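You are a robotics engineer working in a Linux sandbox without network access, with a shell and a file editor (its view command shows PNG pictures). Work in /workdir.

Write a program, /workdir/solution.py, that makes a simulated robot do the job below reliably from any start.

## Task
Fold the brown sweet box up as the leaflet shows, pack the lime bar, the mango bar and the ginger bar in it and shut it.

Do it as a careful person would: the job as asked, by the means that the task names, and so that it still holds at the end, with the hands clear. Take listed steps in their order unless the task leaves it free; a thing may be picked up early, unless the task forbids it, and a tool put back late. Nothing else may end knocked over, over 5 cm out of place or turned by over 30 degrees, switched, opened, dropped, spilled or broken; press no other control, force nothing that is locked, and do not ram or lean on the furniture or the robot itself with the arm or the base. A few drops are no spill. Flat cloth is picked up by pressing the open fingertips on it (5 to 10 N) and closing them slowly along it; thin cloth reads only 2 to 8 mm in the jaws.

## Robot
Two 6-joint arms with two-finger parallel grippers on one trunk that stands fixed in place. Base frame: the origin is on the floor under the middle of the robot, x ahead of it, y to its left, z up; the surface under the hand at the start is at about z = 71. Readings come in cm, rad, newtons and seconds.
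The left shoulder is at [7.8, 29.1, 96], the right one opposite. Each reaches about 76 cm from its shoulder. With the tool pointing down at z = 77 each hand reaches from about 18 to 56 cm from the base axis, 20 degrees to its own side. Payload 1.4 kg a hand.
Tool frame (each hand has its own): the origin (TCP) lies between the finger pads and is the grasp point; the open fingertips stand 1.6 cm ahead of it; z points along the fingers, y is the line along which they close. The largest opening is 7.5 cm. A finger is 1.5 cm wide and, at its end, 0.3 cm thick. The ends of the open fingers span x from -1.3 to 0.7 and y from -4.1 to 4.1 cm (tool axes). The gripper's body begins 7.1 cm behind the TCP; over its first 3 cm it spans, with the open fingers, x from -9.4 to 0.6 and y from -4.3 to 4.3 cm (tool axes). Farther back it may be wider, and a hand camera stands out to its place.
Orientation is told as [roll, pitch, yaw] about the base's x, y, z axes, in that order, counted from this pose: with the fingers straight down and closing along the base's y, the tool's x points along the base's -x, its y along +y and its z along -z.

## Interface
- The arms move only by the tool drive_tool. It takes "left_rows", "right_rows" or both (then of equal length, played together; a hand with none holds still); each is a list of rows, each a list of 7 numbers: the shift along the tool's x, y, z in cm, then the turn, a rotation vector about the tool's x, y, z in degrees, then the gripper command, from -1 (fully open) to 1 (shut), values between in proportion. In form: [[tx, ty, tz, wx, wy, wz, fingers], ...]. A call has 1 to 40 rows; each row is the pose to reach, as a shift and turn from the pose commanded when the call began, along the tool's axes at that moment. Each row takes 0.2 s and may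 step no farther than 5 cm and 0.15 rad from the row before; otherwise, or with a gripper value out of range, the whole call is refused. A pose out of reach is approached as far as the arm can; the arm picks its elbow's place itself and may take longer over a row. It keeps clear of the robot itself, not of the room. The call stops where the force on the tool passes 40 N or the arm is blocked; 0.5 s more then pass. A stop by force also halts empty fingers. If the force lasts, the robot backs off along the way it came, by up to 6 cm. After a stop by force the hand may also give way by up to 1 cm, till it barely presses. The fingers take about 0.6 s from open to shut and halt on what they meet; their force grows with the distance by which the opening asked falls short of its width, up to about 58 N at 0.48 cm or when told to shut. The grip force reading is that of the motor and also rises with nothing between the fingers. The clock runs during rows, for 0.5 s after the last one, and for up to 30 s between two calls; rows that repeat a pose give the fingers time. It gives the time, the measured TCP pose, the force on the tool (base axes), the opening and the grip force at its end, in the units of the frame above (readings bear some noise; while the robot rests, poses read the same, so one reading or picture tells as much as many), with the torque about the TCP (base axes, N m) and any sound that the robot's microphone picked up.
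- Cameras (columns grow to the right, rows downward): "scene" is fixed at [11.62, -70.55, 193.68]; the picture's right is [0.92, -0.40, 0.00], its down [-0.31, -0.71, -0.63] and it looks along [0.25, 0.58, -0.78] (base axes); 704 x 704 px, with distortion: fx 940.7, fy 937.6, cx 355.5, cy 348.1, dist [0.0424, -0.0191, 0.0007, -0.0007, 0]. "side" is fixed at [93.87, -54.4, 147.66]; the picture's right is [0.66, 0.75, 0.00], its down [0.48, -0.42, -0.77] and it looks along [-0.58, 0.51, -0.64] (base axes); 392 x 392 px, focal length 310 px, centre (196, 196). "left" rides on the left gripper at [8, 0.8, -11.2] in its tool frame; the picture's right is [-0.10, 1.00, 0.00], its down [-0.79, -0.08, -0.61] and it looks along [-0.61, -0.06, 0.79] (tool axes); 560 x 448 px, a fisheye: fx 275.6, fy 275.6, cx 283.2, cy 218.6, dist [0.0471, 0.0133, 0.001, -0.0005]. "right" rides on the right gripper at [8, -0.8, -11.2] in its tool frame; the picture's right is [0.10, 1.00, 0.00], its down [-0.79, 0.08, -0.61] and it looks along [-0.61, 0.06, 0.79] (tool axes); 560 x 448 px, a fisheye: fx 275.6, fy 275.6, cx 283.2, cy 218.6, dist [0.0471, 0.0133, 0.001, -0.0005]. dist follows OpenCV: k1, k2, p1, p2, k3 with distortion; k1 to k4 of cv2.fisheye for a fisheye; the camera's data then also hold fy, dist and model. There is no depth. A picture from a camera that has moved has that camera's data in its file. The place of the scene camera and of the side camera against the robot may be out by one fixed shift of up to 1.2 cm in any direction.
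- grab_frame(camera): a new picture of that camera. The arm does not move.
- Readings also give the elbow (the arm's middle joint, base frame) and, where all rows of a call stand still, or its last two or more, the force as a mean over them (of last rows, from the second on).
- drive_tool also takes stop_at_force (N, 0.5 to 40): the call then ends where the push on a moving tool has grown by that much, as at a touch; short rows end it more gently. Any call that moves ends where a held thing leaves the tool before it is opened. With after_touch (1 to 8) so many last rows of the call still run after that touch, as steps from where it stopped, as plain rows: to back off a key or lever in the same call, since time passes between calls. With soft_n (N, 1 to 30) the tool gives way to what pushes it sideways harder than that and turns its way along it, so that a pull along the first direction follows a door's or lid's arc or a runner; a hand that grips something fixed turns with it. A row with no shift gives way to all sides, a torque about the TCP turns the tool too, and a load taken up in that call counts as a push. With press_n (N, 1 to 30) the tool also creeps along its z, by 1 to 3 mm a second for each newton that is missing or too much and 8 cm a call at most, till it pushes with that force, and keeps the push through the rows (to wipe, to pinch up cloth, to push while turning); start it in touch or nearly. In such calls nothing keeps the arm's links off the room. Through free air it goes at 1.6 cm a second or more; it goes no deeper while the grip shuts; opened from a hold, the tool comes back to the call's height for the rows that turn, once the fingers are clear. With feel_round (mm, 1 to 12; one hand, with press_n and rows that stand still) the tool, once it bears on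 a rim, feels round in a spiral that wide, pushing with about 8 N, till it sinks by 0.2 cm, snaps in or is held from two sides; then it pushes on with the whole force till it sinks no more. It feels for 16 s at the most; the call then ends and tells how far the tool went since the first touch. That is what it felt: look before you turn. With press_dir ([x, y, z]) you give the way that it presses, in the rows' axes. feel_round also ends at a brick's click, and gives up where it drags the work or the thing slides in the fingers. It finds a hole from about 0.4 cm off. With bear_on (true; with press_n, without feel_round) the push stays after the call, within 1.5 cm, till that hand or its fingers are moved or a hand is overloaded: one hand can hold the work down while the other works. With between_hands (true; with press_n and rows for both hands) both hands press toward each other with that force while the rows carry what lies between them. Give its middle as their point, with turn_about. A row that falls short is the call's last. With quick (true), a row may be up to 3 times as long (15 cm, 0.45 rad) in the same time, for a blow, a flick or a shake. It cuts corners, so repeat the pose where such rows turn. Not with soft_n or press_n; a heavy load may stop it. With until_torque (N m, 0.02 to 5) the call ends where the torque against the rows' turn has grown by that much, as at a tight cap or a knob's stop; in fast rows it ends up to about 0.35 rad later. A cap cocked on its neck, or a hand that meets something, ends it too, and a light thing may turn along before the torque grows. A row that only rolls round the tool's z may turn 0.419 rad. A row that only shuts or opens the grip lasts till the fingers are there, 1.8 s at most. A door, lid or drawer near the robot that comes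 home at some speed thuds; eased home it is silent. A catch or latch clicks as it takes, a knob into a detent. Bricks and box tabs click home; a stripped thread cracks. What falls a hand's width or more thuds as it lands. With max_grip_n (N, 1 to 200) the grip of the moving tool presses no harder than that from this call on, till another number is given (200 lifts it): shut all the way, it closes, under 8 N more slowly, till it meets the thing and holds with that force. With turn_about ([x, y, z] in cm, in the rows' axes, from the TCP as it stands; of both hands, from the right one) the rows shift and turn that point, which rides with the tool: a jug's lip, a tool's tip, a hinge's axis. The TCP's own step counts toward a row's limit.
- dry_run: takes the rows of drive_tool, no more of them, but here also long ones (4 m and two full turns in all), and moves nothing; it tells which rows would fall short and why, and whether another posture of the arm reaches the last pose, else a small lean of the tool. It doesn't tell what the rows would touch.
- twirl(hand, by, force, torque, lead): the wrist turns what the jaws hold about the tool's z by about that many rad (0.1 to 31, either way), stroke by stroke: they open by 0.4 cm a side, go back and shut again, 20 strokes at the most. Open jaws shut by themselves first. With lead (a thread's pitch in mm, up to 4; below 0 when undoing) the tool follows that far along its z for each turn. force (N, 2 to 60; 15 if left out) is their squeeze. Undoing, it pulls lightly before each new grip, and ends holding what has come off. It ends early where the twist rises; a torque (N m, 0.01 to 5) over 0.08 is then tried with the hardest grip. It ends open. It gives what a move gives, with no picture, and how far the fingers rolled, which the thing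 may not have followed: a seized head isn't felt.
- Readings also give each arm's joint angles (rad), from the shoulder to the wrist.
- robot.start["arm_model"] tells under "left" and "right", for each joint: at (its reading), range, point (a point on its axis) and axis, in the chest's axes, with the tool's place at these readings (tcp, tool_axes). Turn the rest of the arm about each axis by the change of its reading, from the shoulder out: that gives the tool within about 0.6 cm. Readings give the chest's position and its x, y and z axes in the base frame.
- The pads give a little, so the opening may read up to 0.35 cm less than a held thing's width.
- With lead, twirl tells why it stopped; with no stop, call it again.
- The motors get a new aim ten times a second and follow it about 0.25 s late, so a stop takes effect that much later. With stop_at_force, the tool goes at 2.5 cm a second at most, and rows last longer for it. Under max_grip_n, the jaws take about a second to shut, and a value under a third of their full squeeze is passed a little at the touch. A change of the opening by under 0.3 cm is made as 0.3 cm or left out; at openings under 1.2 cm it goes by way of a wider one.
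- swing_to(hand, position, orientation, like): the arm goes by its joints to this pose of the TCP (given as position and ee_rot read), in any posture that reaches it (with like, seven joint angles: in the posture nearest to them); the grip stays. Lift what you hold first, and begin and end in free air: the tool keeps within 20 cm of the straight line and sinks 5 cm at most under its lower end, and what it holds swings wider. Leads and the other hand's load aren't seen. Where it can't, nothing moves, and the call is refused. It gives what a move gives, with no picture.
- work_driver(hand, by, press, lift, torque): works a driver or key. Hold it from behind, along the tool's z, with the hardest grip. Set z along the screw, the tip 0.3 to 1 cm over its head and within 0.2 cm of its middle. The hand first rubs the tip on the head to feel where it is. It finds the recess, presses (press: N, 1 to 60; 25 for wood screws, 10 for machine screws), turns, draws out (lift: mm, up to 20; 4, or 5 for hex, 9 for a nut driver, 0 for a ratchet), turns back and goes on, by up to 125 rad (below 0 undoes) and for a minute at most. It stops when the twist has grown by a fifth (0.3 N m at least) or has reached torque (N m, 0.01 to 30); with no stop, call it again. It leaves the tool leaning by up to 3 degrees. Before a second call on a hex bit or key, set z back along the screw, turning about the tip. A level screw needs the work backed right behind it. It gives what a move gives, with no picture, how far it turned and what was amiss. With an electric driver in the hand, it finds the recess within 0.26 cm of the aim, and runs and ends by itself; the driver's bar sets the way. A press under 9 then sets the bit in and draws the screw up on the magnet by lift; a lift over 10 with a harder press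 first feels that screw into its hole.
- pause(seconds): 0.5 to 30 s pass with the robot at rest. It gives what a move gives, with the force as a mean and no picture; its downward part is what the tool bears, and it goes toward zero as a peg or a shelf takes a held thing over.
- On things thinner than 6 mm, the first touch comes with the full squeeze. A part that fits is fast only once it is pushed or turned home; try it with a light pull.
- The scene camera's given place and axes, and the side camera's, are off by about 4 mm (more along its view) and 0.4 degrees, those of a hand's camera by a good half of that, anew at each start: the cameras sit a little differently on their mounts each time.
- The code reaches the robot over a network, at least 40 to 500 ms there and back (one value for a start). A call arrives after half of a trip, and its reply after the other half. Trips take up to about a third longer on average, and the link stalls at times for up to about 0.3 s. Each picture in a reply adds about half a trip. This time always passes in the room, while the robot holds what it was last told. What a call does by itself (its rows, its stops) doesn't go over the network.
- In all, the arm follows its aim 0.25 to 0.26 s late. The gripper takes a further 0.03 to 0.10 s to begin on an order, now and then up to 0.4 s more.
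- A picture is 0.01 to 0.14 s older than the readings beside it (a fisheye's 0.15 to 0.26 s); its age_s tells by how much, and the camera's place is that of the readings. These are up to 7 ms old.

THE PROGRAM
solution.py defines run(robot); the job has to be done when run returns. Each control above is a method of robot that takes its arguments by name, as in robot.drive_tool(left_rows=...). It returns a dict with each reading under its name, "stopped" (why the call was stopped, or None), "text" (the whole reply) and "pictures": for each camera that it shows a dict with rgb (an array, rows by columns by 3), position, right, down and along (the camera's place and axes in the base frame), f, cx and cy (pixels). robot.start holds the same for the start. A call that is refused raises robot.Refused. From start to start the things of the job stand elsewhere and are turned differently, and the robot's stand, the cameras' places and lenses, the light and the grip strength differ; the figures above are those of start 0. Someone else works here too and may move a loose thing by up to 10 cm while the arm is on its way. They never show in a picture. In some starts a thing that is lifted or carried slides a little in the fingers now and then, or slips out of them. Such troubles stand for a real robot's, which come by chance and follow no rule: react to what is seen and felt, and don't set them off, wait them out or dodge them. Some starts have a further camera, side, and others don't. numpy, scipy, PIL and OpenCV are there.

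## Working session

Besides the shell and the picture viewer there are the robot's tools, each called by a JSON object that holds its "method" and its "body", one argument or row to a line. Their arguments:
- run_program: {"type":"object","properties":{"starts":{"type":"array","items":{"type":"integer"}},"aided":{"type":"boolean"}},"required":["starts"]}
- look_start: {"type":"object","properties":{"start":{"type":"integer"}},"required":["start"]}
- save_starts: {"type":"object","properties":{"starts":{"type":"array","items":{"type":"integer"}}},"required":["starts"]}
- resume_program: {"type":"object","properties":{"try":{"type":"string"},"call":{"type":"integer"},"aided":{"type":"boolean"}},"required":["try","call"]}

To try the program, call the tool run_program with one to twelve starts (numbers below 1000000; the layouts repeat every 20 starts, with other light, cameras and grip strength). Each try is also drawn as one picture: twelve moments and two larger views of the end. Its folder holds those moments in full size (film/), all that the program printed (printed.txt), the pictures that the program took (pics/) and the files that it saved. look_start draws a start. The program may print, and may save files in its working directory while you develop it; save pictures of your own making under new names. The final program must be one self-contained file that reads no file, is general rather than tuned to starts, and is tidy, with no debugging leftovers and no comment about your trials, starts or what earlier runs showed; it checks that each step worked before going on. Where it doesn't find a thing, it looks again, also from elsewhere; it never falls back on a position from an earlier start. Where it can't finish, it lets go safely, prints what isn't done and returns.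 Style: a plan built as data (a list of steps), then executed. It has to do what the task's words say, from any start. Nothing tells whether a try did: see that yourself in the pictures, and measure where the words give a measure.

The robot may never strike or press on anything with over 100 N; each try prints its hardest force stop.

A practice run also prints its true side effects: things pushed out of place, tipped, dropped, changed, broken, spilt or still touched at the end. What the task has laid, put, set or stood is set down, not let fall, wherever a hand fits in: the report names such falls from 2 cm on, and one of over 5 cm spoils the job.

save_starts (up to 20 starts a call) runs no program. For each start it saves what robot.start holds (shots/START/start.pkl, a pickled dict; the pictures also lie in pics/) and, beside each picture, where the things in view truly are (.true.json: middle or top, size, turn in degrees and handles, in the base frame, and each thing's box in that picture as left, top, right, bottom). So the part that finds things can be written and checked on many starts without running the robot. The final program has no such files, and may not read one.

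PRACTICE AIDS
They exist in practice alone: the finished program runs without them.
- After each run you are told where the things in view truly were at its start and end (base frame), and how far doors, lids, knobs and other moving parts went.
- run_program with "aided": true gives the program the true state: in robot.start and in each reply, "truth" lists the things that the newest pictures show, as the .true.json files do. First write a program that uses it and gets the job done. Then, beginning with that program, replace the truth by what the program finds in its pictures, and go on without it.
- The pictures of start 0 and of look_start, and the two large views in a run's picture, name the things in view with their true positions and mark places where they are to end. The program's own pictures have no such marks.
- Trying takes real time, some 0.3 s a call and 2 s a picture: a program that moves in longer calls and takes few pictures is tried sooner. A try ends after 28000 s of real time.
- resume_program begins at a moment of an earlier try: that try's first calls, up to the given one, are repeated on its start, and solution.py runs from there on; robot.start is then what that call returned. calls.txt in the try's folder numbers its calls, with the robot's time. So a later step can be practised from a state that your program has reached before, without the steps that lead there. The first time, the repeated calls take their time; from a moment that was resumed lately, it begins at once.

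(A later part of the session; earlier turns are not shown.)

```bash
cd /workdir && ls && wc -l src/*.py
```

```text
__pycache__
dev
pics
runs
shots
solution.py
src
src_ctx12
start0
v
   74 src/a_geo.py
  193 src/b_arm.py
  128 src/c_box.py
  253 src/d_fit.py
  146 src/e_world.py
  241 src/f_rig.py
  203 src/h_pliers.py
   73 src/j_slide.py
   83 src/k_ears.py
  147 src/l_front.py
   85 src/m_lid.py
  178 src/n_bars.py
   73 src/o_shut.py
 1877 total
```

```bash
cd /workdir && cat src/a_geo.py src/b_arm.py src/c_box.py
```

```text
"""Folds a mailer box from its flat blank, packs three bars and shuts it.

Lengths are in cm, forces in N, and angles in degrees unless they are joint angles.
"""
import re

import cv2
import numpy as np
from scipy.optimize import least_squares
from scipy.spatial.transform import Rotation

HANDS = ('left', 'right')
OTHER = {'left': 'right', 'right': 'left'}
EX, EY, EZ = np.eye(3)
DOWN = np.diag([-1.0, 1.0, -1.0])


class Failed(Exception):
    """A step cannot be finished."""


# ---------------------------------------------------------------- geometry

def unit(v):
    v = np.asarray(v, float)
    return v / (np.linalg.norm(v, axis=-1, keepdims=True) + 1e-12)


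def cross(a, b):
    a, b = np.asarray(a, float), np.asarray(b, float)
    return a[..., [1, 2, 0]] * b[..., [2, 0, 1]] - a[..., [2, 0, 1]] * b[..., [1, 2, 0]]


def exp_rot(v):
    angle = np.sqrt(v[0] ** 2 + v[1] ** 2 + v[2] ** 2) + 1e-12
    x, y, z = v[0] / angle, v[1] / angle, v[2] / angle
    k = np.array([[0, -z, y], [z, 0, -x], [-y, x, 0]])
    return np.eye(3) + np.sin(angle) * k + (1 - np.cos(angle)) * k @ k


def log_rot(R):
    return Rotation.from_matrix(R).as_rotvec()


def turn(axis, degrees):
    return exp_rot(np.asarray(axis, float) * np.radians(degrees))


def sin(degrees):
    return np.sin(np.radians(degrees))


def cos(degrees):
    return np.cos(np.radians(degrees))


def heading(v):
    return np.degrees(np.arctan2(v[1], v[0]))


def wrap(degrees):
    return (degrees + 180) % 360 - 180


def frame(z, y):
    """Tool axes with the fingers along z, closing along y."""
    z = unit(z)
    y = unit(np.asarray(y, float) - z * (np.asarray(y, float) @ z))
    return np.column_stack([cross(y, z), y, z])


def leaning(azimuth, tilt, roll):
    """Tool axes with the fingers tilted from straight down toward an azimuth, then rolled."""
    return turn(EZ, azimuth) @ turn(EY, -tilt) @ DOWN @ turn(EZ, roll)


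# ---------------------------------------------------------------- the arms

TIP = 1.6
OPEN = 7.5
JOINTS = [0, 1, 3, 4, 5, 6]
WRIST_STOP = 1.44
MOST_BEND = 9.8, 0.31
STIFFNESS = np.array([80, 80, 80, 10, 10, 10.0])
FRICTION = np.radians([0.08, 0.42, 0.3, 0.2, 0.11, 0.11])
SAG = np.radians([0, 0, 0.2, -0.05, 0, 0])
HAND_POINTS = np.array([(x, y, z) for x, z in ((0, 0), (-9.4, -8.7), (1, -8.7)) for y in (-4.3, 4.3)] + [(9.5, 0, -12.5)])
HAND_BALLS = np.array([(-0.5, 0, -1.5, 1.5), (-2.5, 0, -5.5, 3.2), (-1.5, 0, -10.5, 4.5), (-7, 0, -10.5, 4.5),
                       (4, 0, -12.5, 2), (8, 0, -12.7, 2.2), (-4.45, 0, -14.5, 3.8), (-4.45, 0, -18.2, 3.8)])
LINK_MASSES = np.array([1.47, 0.98, 0.47, 0.4, 0.7])


class Way:
    """A pose of the fingertips, with the opening and the force that they shall exert at a point."""

    def __init__(self, tip, R, gap, force=(0, 0, 0), at=None, straight=True):
        self.tip, self.R, self.gap = np.asarray(tip, float), R, gap
        self.force, self.straight = np.asarray(force, float), straight
        self.at = self.tip if at is None else np.asarray(at, float)

    def moved(self, shift=(0, 0, 0), gap=None, force=None):
        return Way(self.tip + shift, self.R, self.gap if gap is None else gap,
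                   self.force if force is None else force, self.at + shift)

    def clearance(self, points):
        """How far points stay from the fingers and the gripper's body."""
        x, y, z = ((points - self.tip) @ self.R).T
        finger = np.max([z, x - 0.6, 0.7 * (z - x - 0.8), np.abs(y) - self.gap / 2 - 0.3 + 0.23 * z,
                         self.gap / 2 - np.abs(y)], 0)
        body = np.max([z + 8.7, x - 1, -x - 9.4, np.abs(y) - 5], 0)
        return np.minimum(finger, body).min(initial=10)

    def wrench(self):
        return np.r_[self.force, cross(self.at - self.tip, self.force)]


class Arm:
    """Kinematics of one arm. Its errors: 6 joint offsets, 6 of the camera's mount, 4 joints' flex, 3 of its foot."""

    SPREAD = np.r_[0.015, 0.02, 0.02, 0.04, 0.04, 0.04, [0.2] * 3, [0.003] * 3, 0.0007, 0.0007, 0.003, 0.003, 1, 1, 0.5]

    def __init__(self, start, name):
        model, chest = start['arm_model'][name], np.array(start['chest axes']).T
        self.name = name
        self.zero, self.range = np.array(model['at'])[JOINTS], np.array(model['range'])[JOINTS]
        self.points = np.array(model['point'])[JOINTS] @ chest.T + start['chest position']
        self.axes = unit(np.array(model['axis'])[JOINTS] @ chest.T)
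        tcp, self.R0 = self.pose_in(start)
        self.tip0 = tcp + TIP * self.R0[:, 2]
        camera = start['pictures'][name]
        u, _, v = np.linalg.svd(np.column_stack([camera['right'], camera['down'], camera['along']]))
        self.mount = self.R0.T @ u @ v, self.R0.T @ (camera['position'] - self.tip0)
        self.errors = np.r_[np.zeros(12), 0.001, 0.001, 0.008, 0.008, np.zeros(3)]
        self.load = np.zeros(6)
        self.read(start)
        self.command, self.aim, self.gap = self.q.copy(), self.q.copy(), OPEN
        self.drag, self.adrift, self.carried = np.zeros(6), False, None

    def pose_in(self, reply):
        R = Rotation.from_euler('xyz', reply[self.name + '_ee_rot']).as_matrix() @ DOWN
        return np.array(reply[self.name + '_position'], float), R

    def read(self, reply):
        if self.name + '_position' in reply:
            tcp, R = self.pose_in(reply)
            self.q = self.solve(tcp + TIP * R[:, 2], R, np.array(reply[self.name + '_joint angles'])[JOINTS], 1)[0]
            self.opening, self.grip = reply[self.name + '_finger_gap'], reply[self.name + '_gripper_force']

    def anchor(self):
        """After a stop the robot takes the measured pose for its command."""
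        self.command, self.aim, self.load, self.adrift = self.q.copy(), self.q.copy(), np.zeros(6), True

    def chain(self, q):
        """The fingertips' place, the tool's axes, and a point and the axis of each joint."""
        R, t, points, axes = np.eye(3), np.zeros(3), [], []
        for point, axis, angle in zip(self.points, self.axes, q - self.zero):
            points.append(R @ point + t)
            axes.append(R @ axis)
            Q = exp_rot(axis * angle)
            R, t = R @ Q, t + R @ (point - Q @ point)
        return R @ self.tip0 + t, R @ self.R0, np.array(points), np.array(axes)

    def jacobian(self, q):
        tip, _, points, axes = self.chain(q)
        return np.vstack([cross(axes, tip - points).T, axes.T])

    def solve(self, tip, R, q, slack=0.0):
        """Joint angles for a pose, near the given ones, and by how much they miss it."""
        for _ in range(40):
            here, axes_here, points, axes = self.chain(q)
            miss = np.r_[tip - here, 20 * log_rot(R @ axes_here.T)]
            if np.abs(miss).max() < 0.003:
                break
            J = np.vstack([cross(axes, here - points).T, 20 * axes.T])
            step = np.linalg.solve(J.T @ J + 0.3 * np.eye(6), J.T @ miss)
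            step *= min(1, 0.4 / (np.abs(step).max() + 1e-9))
            q = np.clip(q + step, self.range[:, 0] - slack, self.range[:, 1] + slack)
        return q, np.linalg.norm(miss)

    def weight(self, q):
        """The torques of the links' weight."""
        tip, R, points, axes = self.chain(q)
        middles = np.vstack([(points[1:5] + points[2:]) / 2, points[5] + 0.27 * (tip - points[5]) - 1.5 * R[:, 0]])
        moments = cross(middles[None] - points[:, None], -0.0981 * EZ) * LINK_MASSES[:, None]
        carried = np.arange(1, 6)[None] >= np.arange(6)[:, None]
        return ((moments * carried[..., None]).sum(1) * axes).sum(1)

    def offset(self, q, load, errors=None):
        """What the joints truly stand beyond their readings."""
        errors = self.errors if errors is None else errors
        return errors[:6] + np.r_[0, errors[12:16], 0] * (self.weight(q) - load)

    def pose(self, errors=None):
        """Where the fingertips truly are, and the tool's true axes."""
        errors = self.errors if errors is None else errors
        tip, R = self.chain(self.q + self.offset(self.q, self.load, errors))[:2]
        return tip + errors[16:], R

    def aimed(self):
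        """The true joint angles that the arm was last sent to, and their pose."""
        true = self.aim + self.offset(self.aim, self.load)
        tip, R = self.chain(true)[:2]
        return true, tip + self.errors[16:], R

    def camera(self, errors):
        tip, R = self.pose(errors)
        return R @ exp_rot(errors[9:12]) @ self.mount[0], tip + R @ (self.mount[1] + errors[6:9])

    def parts(self):
        """Points round each finger, the gripper's body, its load, the wrist and the forearm, as they truly stand."""
        tip, R = self.pose()
        half = self.opening / 2
        parts = [[(x, sign * y, -h) for h in np.linspace(0, 8.7, 4) for x in (0.6, -0.8 - h) for y in (half, half + 0.3 + 0.23 * h)]
                 for sign in (-1, 1)]
        parts.append([(x, y, z) for x in (-9.4, -4, 0.8) for y in np.linspace(-5, 5, 5) for z in (-8.7, -12, -15, -19)])
        parts += [self.carried] if self.carried is not None else []
        corners = unit([(x, y, z) for x in (-1, 0, 1) for y in (-1, 0, 1) for z in (-1, 0, 1)])
        wrist = [ball[:3] + ball[3] * corners for ball in self.balls(self.q + self.offset(self.q, self.load))[7:]]
        return [np.array(part) @ R.T + tip for part in parts] + wrist

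    def plan(self, way, seed):
        """For a way: the true joint angles, the readings to expect, the torques to exert, and the miss."""
        true, miss = self.solve(way.tip - self.errors[16:], way.R, seed, 0.15)
        J = self.jacobian(true)
        load = 0.01 * J.T @ way.wrench()
        bent = J @ (load / STIFFNESS)
        load /= max(1, np.linalg.norm(bent[:3]) / MOST_BEND[0], np.linalg.norm(bent[3:]) / MOST_BEND[1])
        return true, true - self.offset(true, load), load, miss

    def balls(self, *postures):
        """The middles and radii of balls that fill the hand, the wrist and the forearm."""
        rows = []
        for q in postures:
            tip, R, points, _ = self.chain(q)
            hand = HAND_BALLS[:, :3] @ R.T + tip
            forearm = points[3] + np.linspace(0, 1, 6)[:, None] * (points[2] - points[3])
            middles = np.vstack([hand, points[4] + 0.5 * (points[4] - hand[-1]), forearm])
            rows.append(np.column_stack([middles + self.errors[16:], np.r_[HAND_BALLS[:, 3], [4] * 7]]))
        return np.vstack(rows)

    def room(self, ways=None):
        """The balls that the arm and its command take up, now or along some ways."""
        if ways is None:
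            return self.balls(self.aimed()[0], self.command)
        plans = [self.plan(way, self.seed(way.tip)) for way in ways]
        return self.balls(*(q for true, aim, load, _ in plans for q in (true, aim + load / STIFFNESS)))

    def margin(self, ways, other):
        """How far the joints stay from their stops, and the arm from the other's balls; below 0 where they do not."""
        least = np.inf
        q = self.seed(ways[0].tip)
        for way in ways:
            q, aim, load, miss = self.plan(way, q)
            command = aim + load / STIFFNESS
            room = np.minimum(np.minimum(aim, command) - self.range[:, 0], self.range[:, 1] - np.maximum(aim, command))
            balls = self.balls(q, command)
            apart = np.linalg.norm(balls[:, None, :3] - other[:, :3], axis=2) - balls[:, None, 3] - other[:, 3]
            least = min(least, room.min() - miss, WRIST_STOP - q[3], (min(aim[2], command[2]) - 0.35) / 2,
                        (balls[:10, 0] - balls[:10, 3]).min() / 40 - 0.35, (apart.min() - 1.0) / 25)
            if least < -0.1:
                break
        return least

    def seed(self, tip):
        """Joint angles with the tool straight down and the arm heading for a point."""
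        swing = np.radians(heading(tip - self.points[0])) * self.axes[0, 2]
        return np.array([swing, 0.5, 1.45, 1.2, np.pi / 2, 0])


# ---------------------------------------------------------------- the blank
# Box frame: the origin is the middle of the base, in the middle of the card; y runs toward the lid.

HALF_CARD = 0.15


def mirrored(points):
    return [(-x, y) for x, y in points[::-1]]


def symmetric(half):
    return half + mirrored(half)


def make_panels():
    """Name: (parent, point on the crease, way out from the crease, outline), all as they lie flat."""
    panels = {'base': (None, (0, 0), (1, 0), symmetric([(8.15, -7.15), (8.15, 7.15)]))}
    for side, sign in (('left', -1), ('right', 1)):
        def outline(points):
            return points if sign > 0 else mirrored(points)
        panels[side + ' side'] = ('base', (sign * 8.15, 0), (sign, 0),
                                  outline([(8.15, -6.85), (12.88, -6.85), (12.88, 6.85), (8.15, 6.85)]))
        panels[side + ' front ear'] = (side + ' side', (sign * 10.55, -6.85), (0, -1), outline(
            [(8.42, -6.85), (8.42, -13.0), (11.8, -13.0), (12.7, -11.0), (12.7, -6.85)]))
        panels[side + ' back ear'] = (side + ' side', (sign * 10.55, 6.85), (0, 1), outline(
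            [(12.7, 6.85), (12.7, 10.3), (11.8, 12.2), (8.42, 12.2), (8.42, 6.85)]))
    panels['front wall'] = ('base', (0, -7.15), (0, -1), symmetric([(8.25, -11.85), (8.25, -7.15)]))
    panels['wall top'] = ('front wall', (0, -11.85), (0, -1), symmetric([(7.9, -12.55), (7.9, -11.85)]))
    panels['inner wall'] = ('wall top', (0, -12.55), (0, -1), symmetric(
        [(2.7, -17.2), (2.9, -17.55), (6.0, -17.55), (6.2, -17.2), (7.6, -17.2), (7.87, -12.55)]))
    panels['back wall'] = ('base', (0, 7.15), (0, 1), symmetric([(8.15, 7.15), (8.15, 11.85)]))
    panels['lid'] = ('back wall', (0, 11.85), (0, 1), symmetric([(7.72, 11.85), (7.72, 25.17)]))
    panels['lid flap'] = ('lid', (0, 25.17), (0, 1), symmetric([(7.2, 25.17), (6.1, 29.1)]))
    wing = [(7.7, 12.5), (8.7, 12.75), (9.7, 13.6), (10.7, 14.9), (11.65, 16.7), (11.65, 23.0), (7.7, 24.5)]
    panels['left lid wing'] = ('lid', (-7.7, 18.55), (-1, 0), mirrored(wing))
    panels['right lid wing'] = ('lid', (7.7, 18.55), (1, 0), wing)
    return panels


class Blank:
    """The panels of the box, their creases and points along their edges."""

    GRID = 0.05
    SLOTS = [[(2.55, -6.85), (2.55, -6.4), (6.3, -6.4), (6.3, -6.85)]]

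    def __init__(self):
        panels = make_panels()
        self.names = list(panels)
        self.index = {name: i for i, name in enumerate(self.names)}
        self.parent = np.array([self.index.get(p[0], -1) for p in panels.values()])
        self.pivot = np.array([(*p[1], 0) for p in panels.values()], float)
        self.out = np.array([(*p[2], 0) for p in panels.values()], float)
        self.axis = cross(self.out, EZ)
        self.outline = [np.array([(*v, 0) for v in p[3]], float) for p in panels.values()]
        self.below = np.eye(len(panels), dtype=bool)
        for i in range(1, len(panels)):
            self.below[:, i] |= self.below[:, self.parent[i]]
        self.map = np.full((1000, 600), -1, np.int8)
        for i, outline in enumerate(self.outline):
            mask = np.zeros(self.map.shape, np.uint8)
            cv2.fillPoly(mask, [np.round(self.cell(outline)).astype(np.int32)], 1)
            self.map[mask > 0] = i
        self.sample_edges()

    def cell(self, flat):
        return (flat[..., :2] + (15, 19)) / self.GRID

    def panel_at(self, flat):
        c = np.clip(np.round(self.cell(flat)), 0, (599, 999)).astype(int)
        return self.map[c[..., 1], c[..., 0]]

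    def sample_edges(self):
        rows = []
        loops = list(enumerate(self.outline))
        loops += [(0, np.array([(*v, 0) for v in s])) for s in self.SLOTS + [mirrored(s) for s in self.SLOTS]]
        edge = 0
        for i, loop in loops:
            for a, b in zip(loop, np.roll(loop, -1, 0)):
                length = np.linalg.norm(b - a)
                edge += 1
                if length < 0.9:
                    continue
                count = max(1, int((length - 0.4) / 0.5))
                normal = cross(unit(b - a), EZ)
                for s in 0.2 + (np.arange(count) + 0.5) / count * (length - 0.4):
                    p = a + s * (b - a) / length
                    beyond = self.panel_at(p + 0.12 * normal)
                    crease = i > 0 and beyond == self.parent[i]
                    if crease or beyond in (-1, i) or self.parent[beyond] != i:
                        rows.append((*p, *normal, i, edge, crease))
        rows = np.array(rows, float)
        self.points, self.normals = rows[:, :3], rows[:, 3:6]
        self.owner, self.edge, self.crease = rows[:, 6].astype(int), rows[:, 7].astype(int), rows[:, 8] > 0

    def fold(self, R0, t0, angles):
        """Rotation and shift of each panel, from where it lies in the flat blank."""
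        R, t = [R0], [t0]
        for i in range(1, len(self.names)):
            Q, j = turn(self.axis[i], angles[i]), self.parent[i]
            R.append(R[j] @ Q)
            t.append(t[j] + R[j] @ (self.pivot[i] - Q @ self.pivot[i]))
        return np.array(R), np.array(t)

    def depth(self, R, t, points, skip):
        """How far ahead of each point the ray from the origin to it first meets a panel, and which."""
        eyes = -np.einsum('kji,kj->ki', R, t)[:, None]
        local = (points[None] - t[:, None]) @ R
        across = eyes[..., 2] - local[..., 2]
        s = (eyes[..., 2] / np.where(np.abs(across) < 1e-6, 1e-6, across)).clip(-1, 9)
        number = np.arange(len(R))[:, None]
        hit = (self.panel_at(eyes + s[..., None] * (local - eyes)) == number) & (s > 0) & (number != skip)
        ahead = np.where(hit, (1 - s) * np.linalg.norm(points, axis=1), -np.inf)
        return ahead.max(0), ahead.argmax(0)


BLANK = Blank()

# The flaps that are raised from the table: length, length of the crease, and half span and middle of the edge's grip.
FLAPS = {
    'left side': (4.73, 13.7, 2.5, 0),
    'right side': (4.73, 13.7, 2.5, 0),
    'inner wall': (4.65, 15.7, 1.2, 0),
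    'left lid wing': (3.95, 12, 1.6, 0.8),
    'right lid wing': (3.95, 12, 1.6, -0.8),
    'lid flap': (3.93, 14.4, 2.5, 0),
}
```

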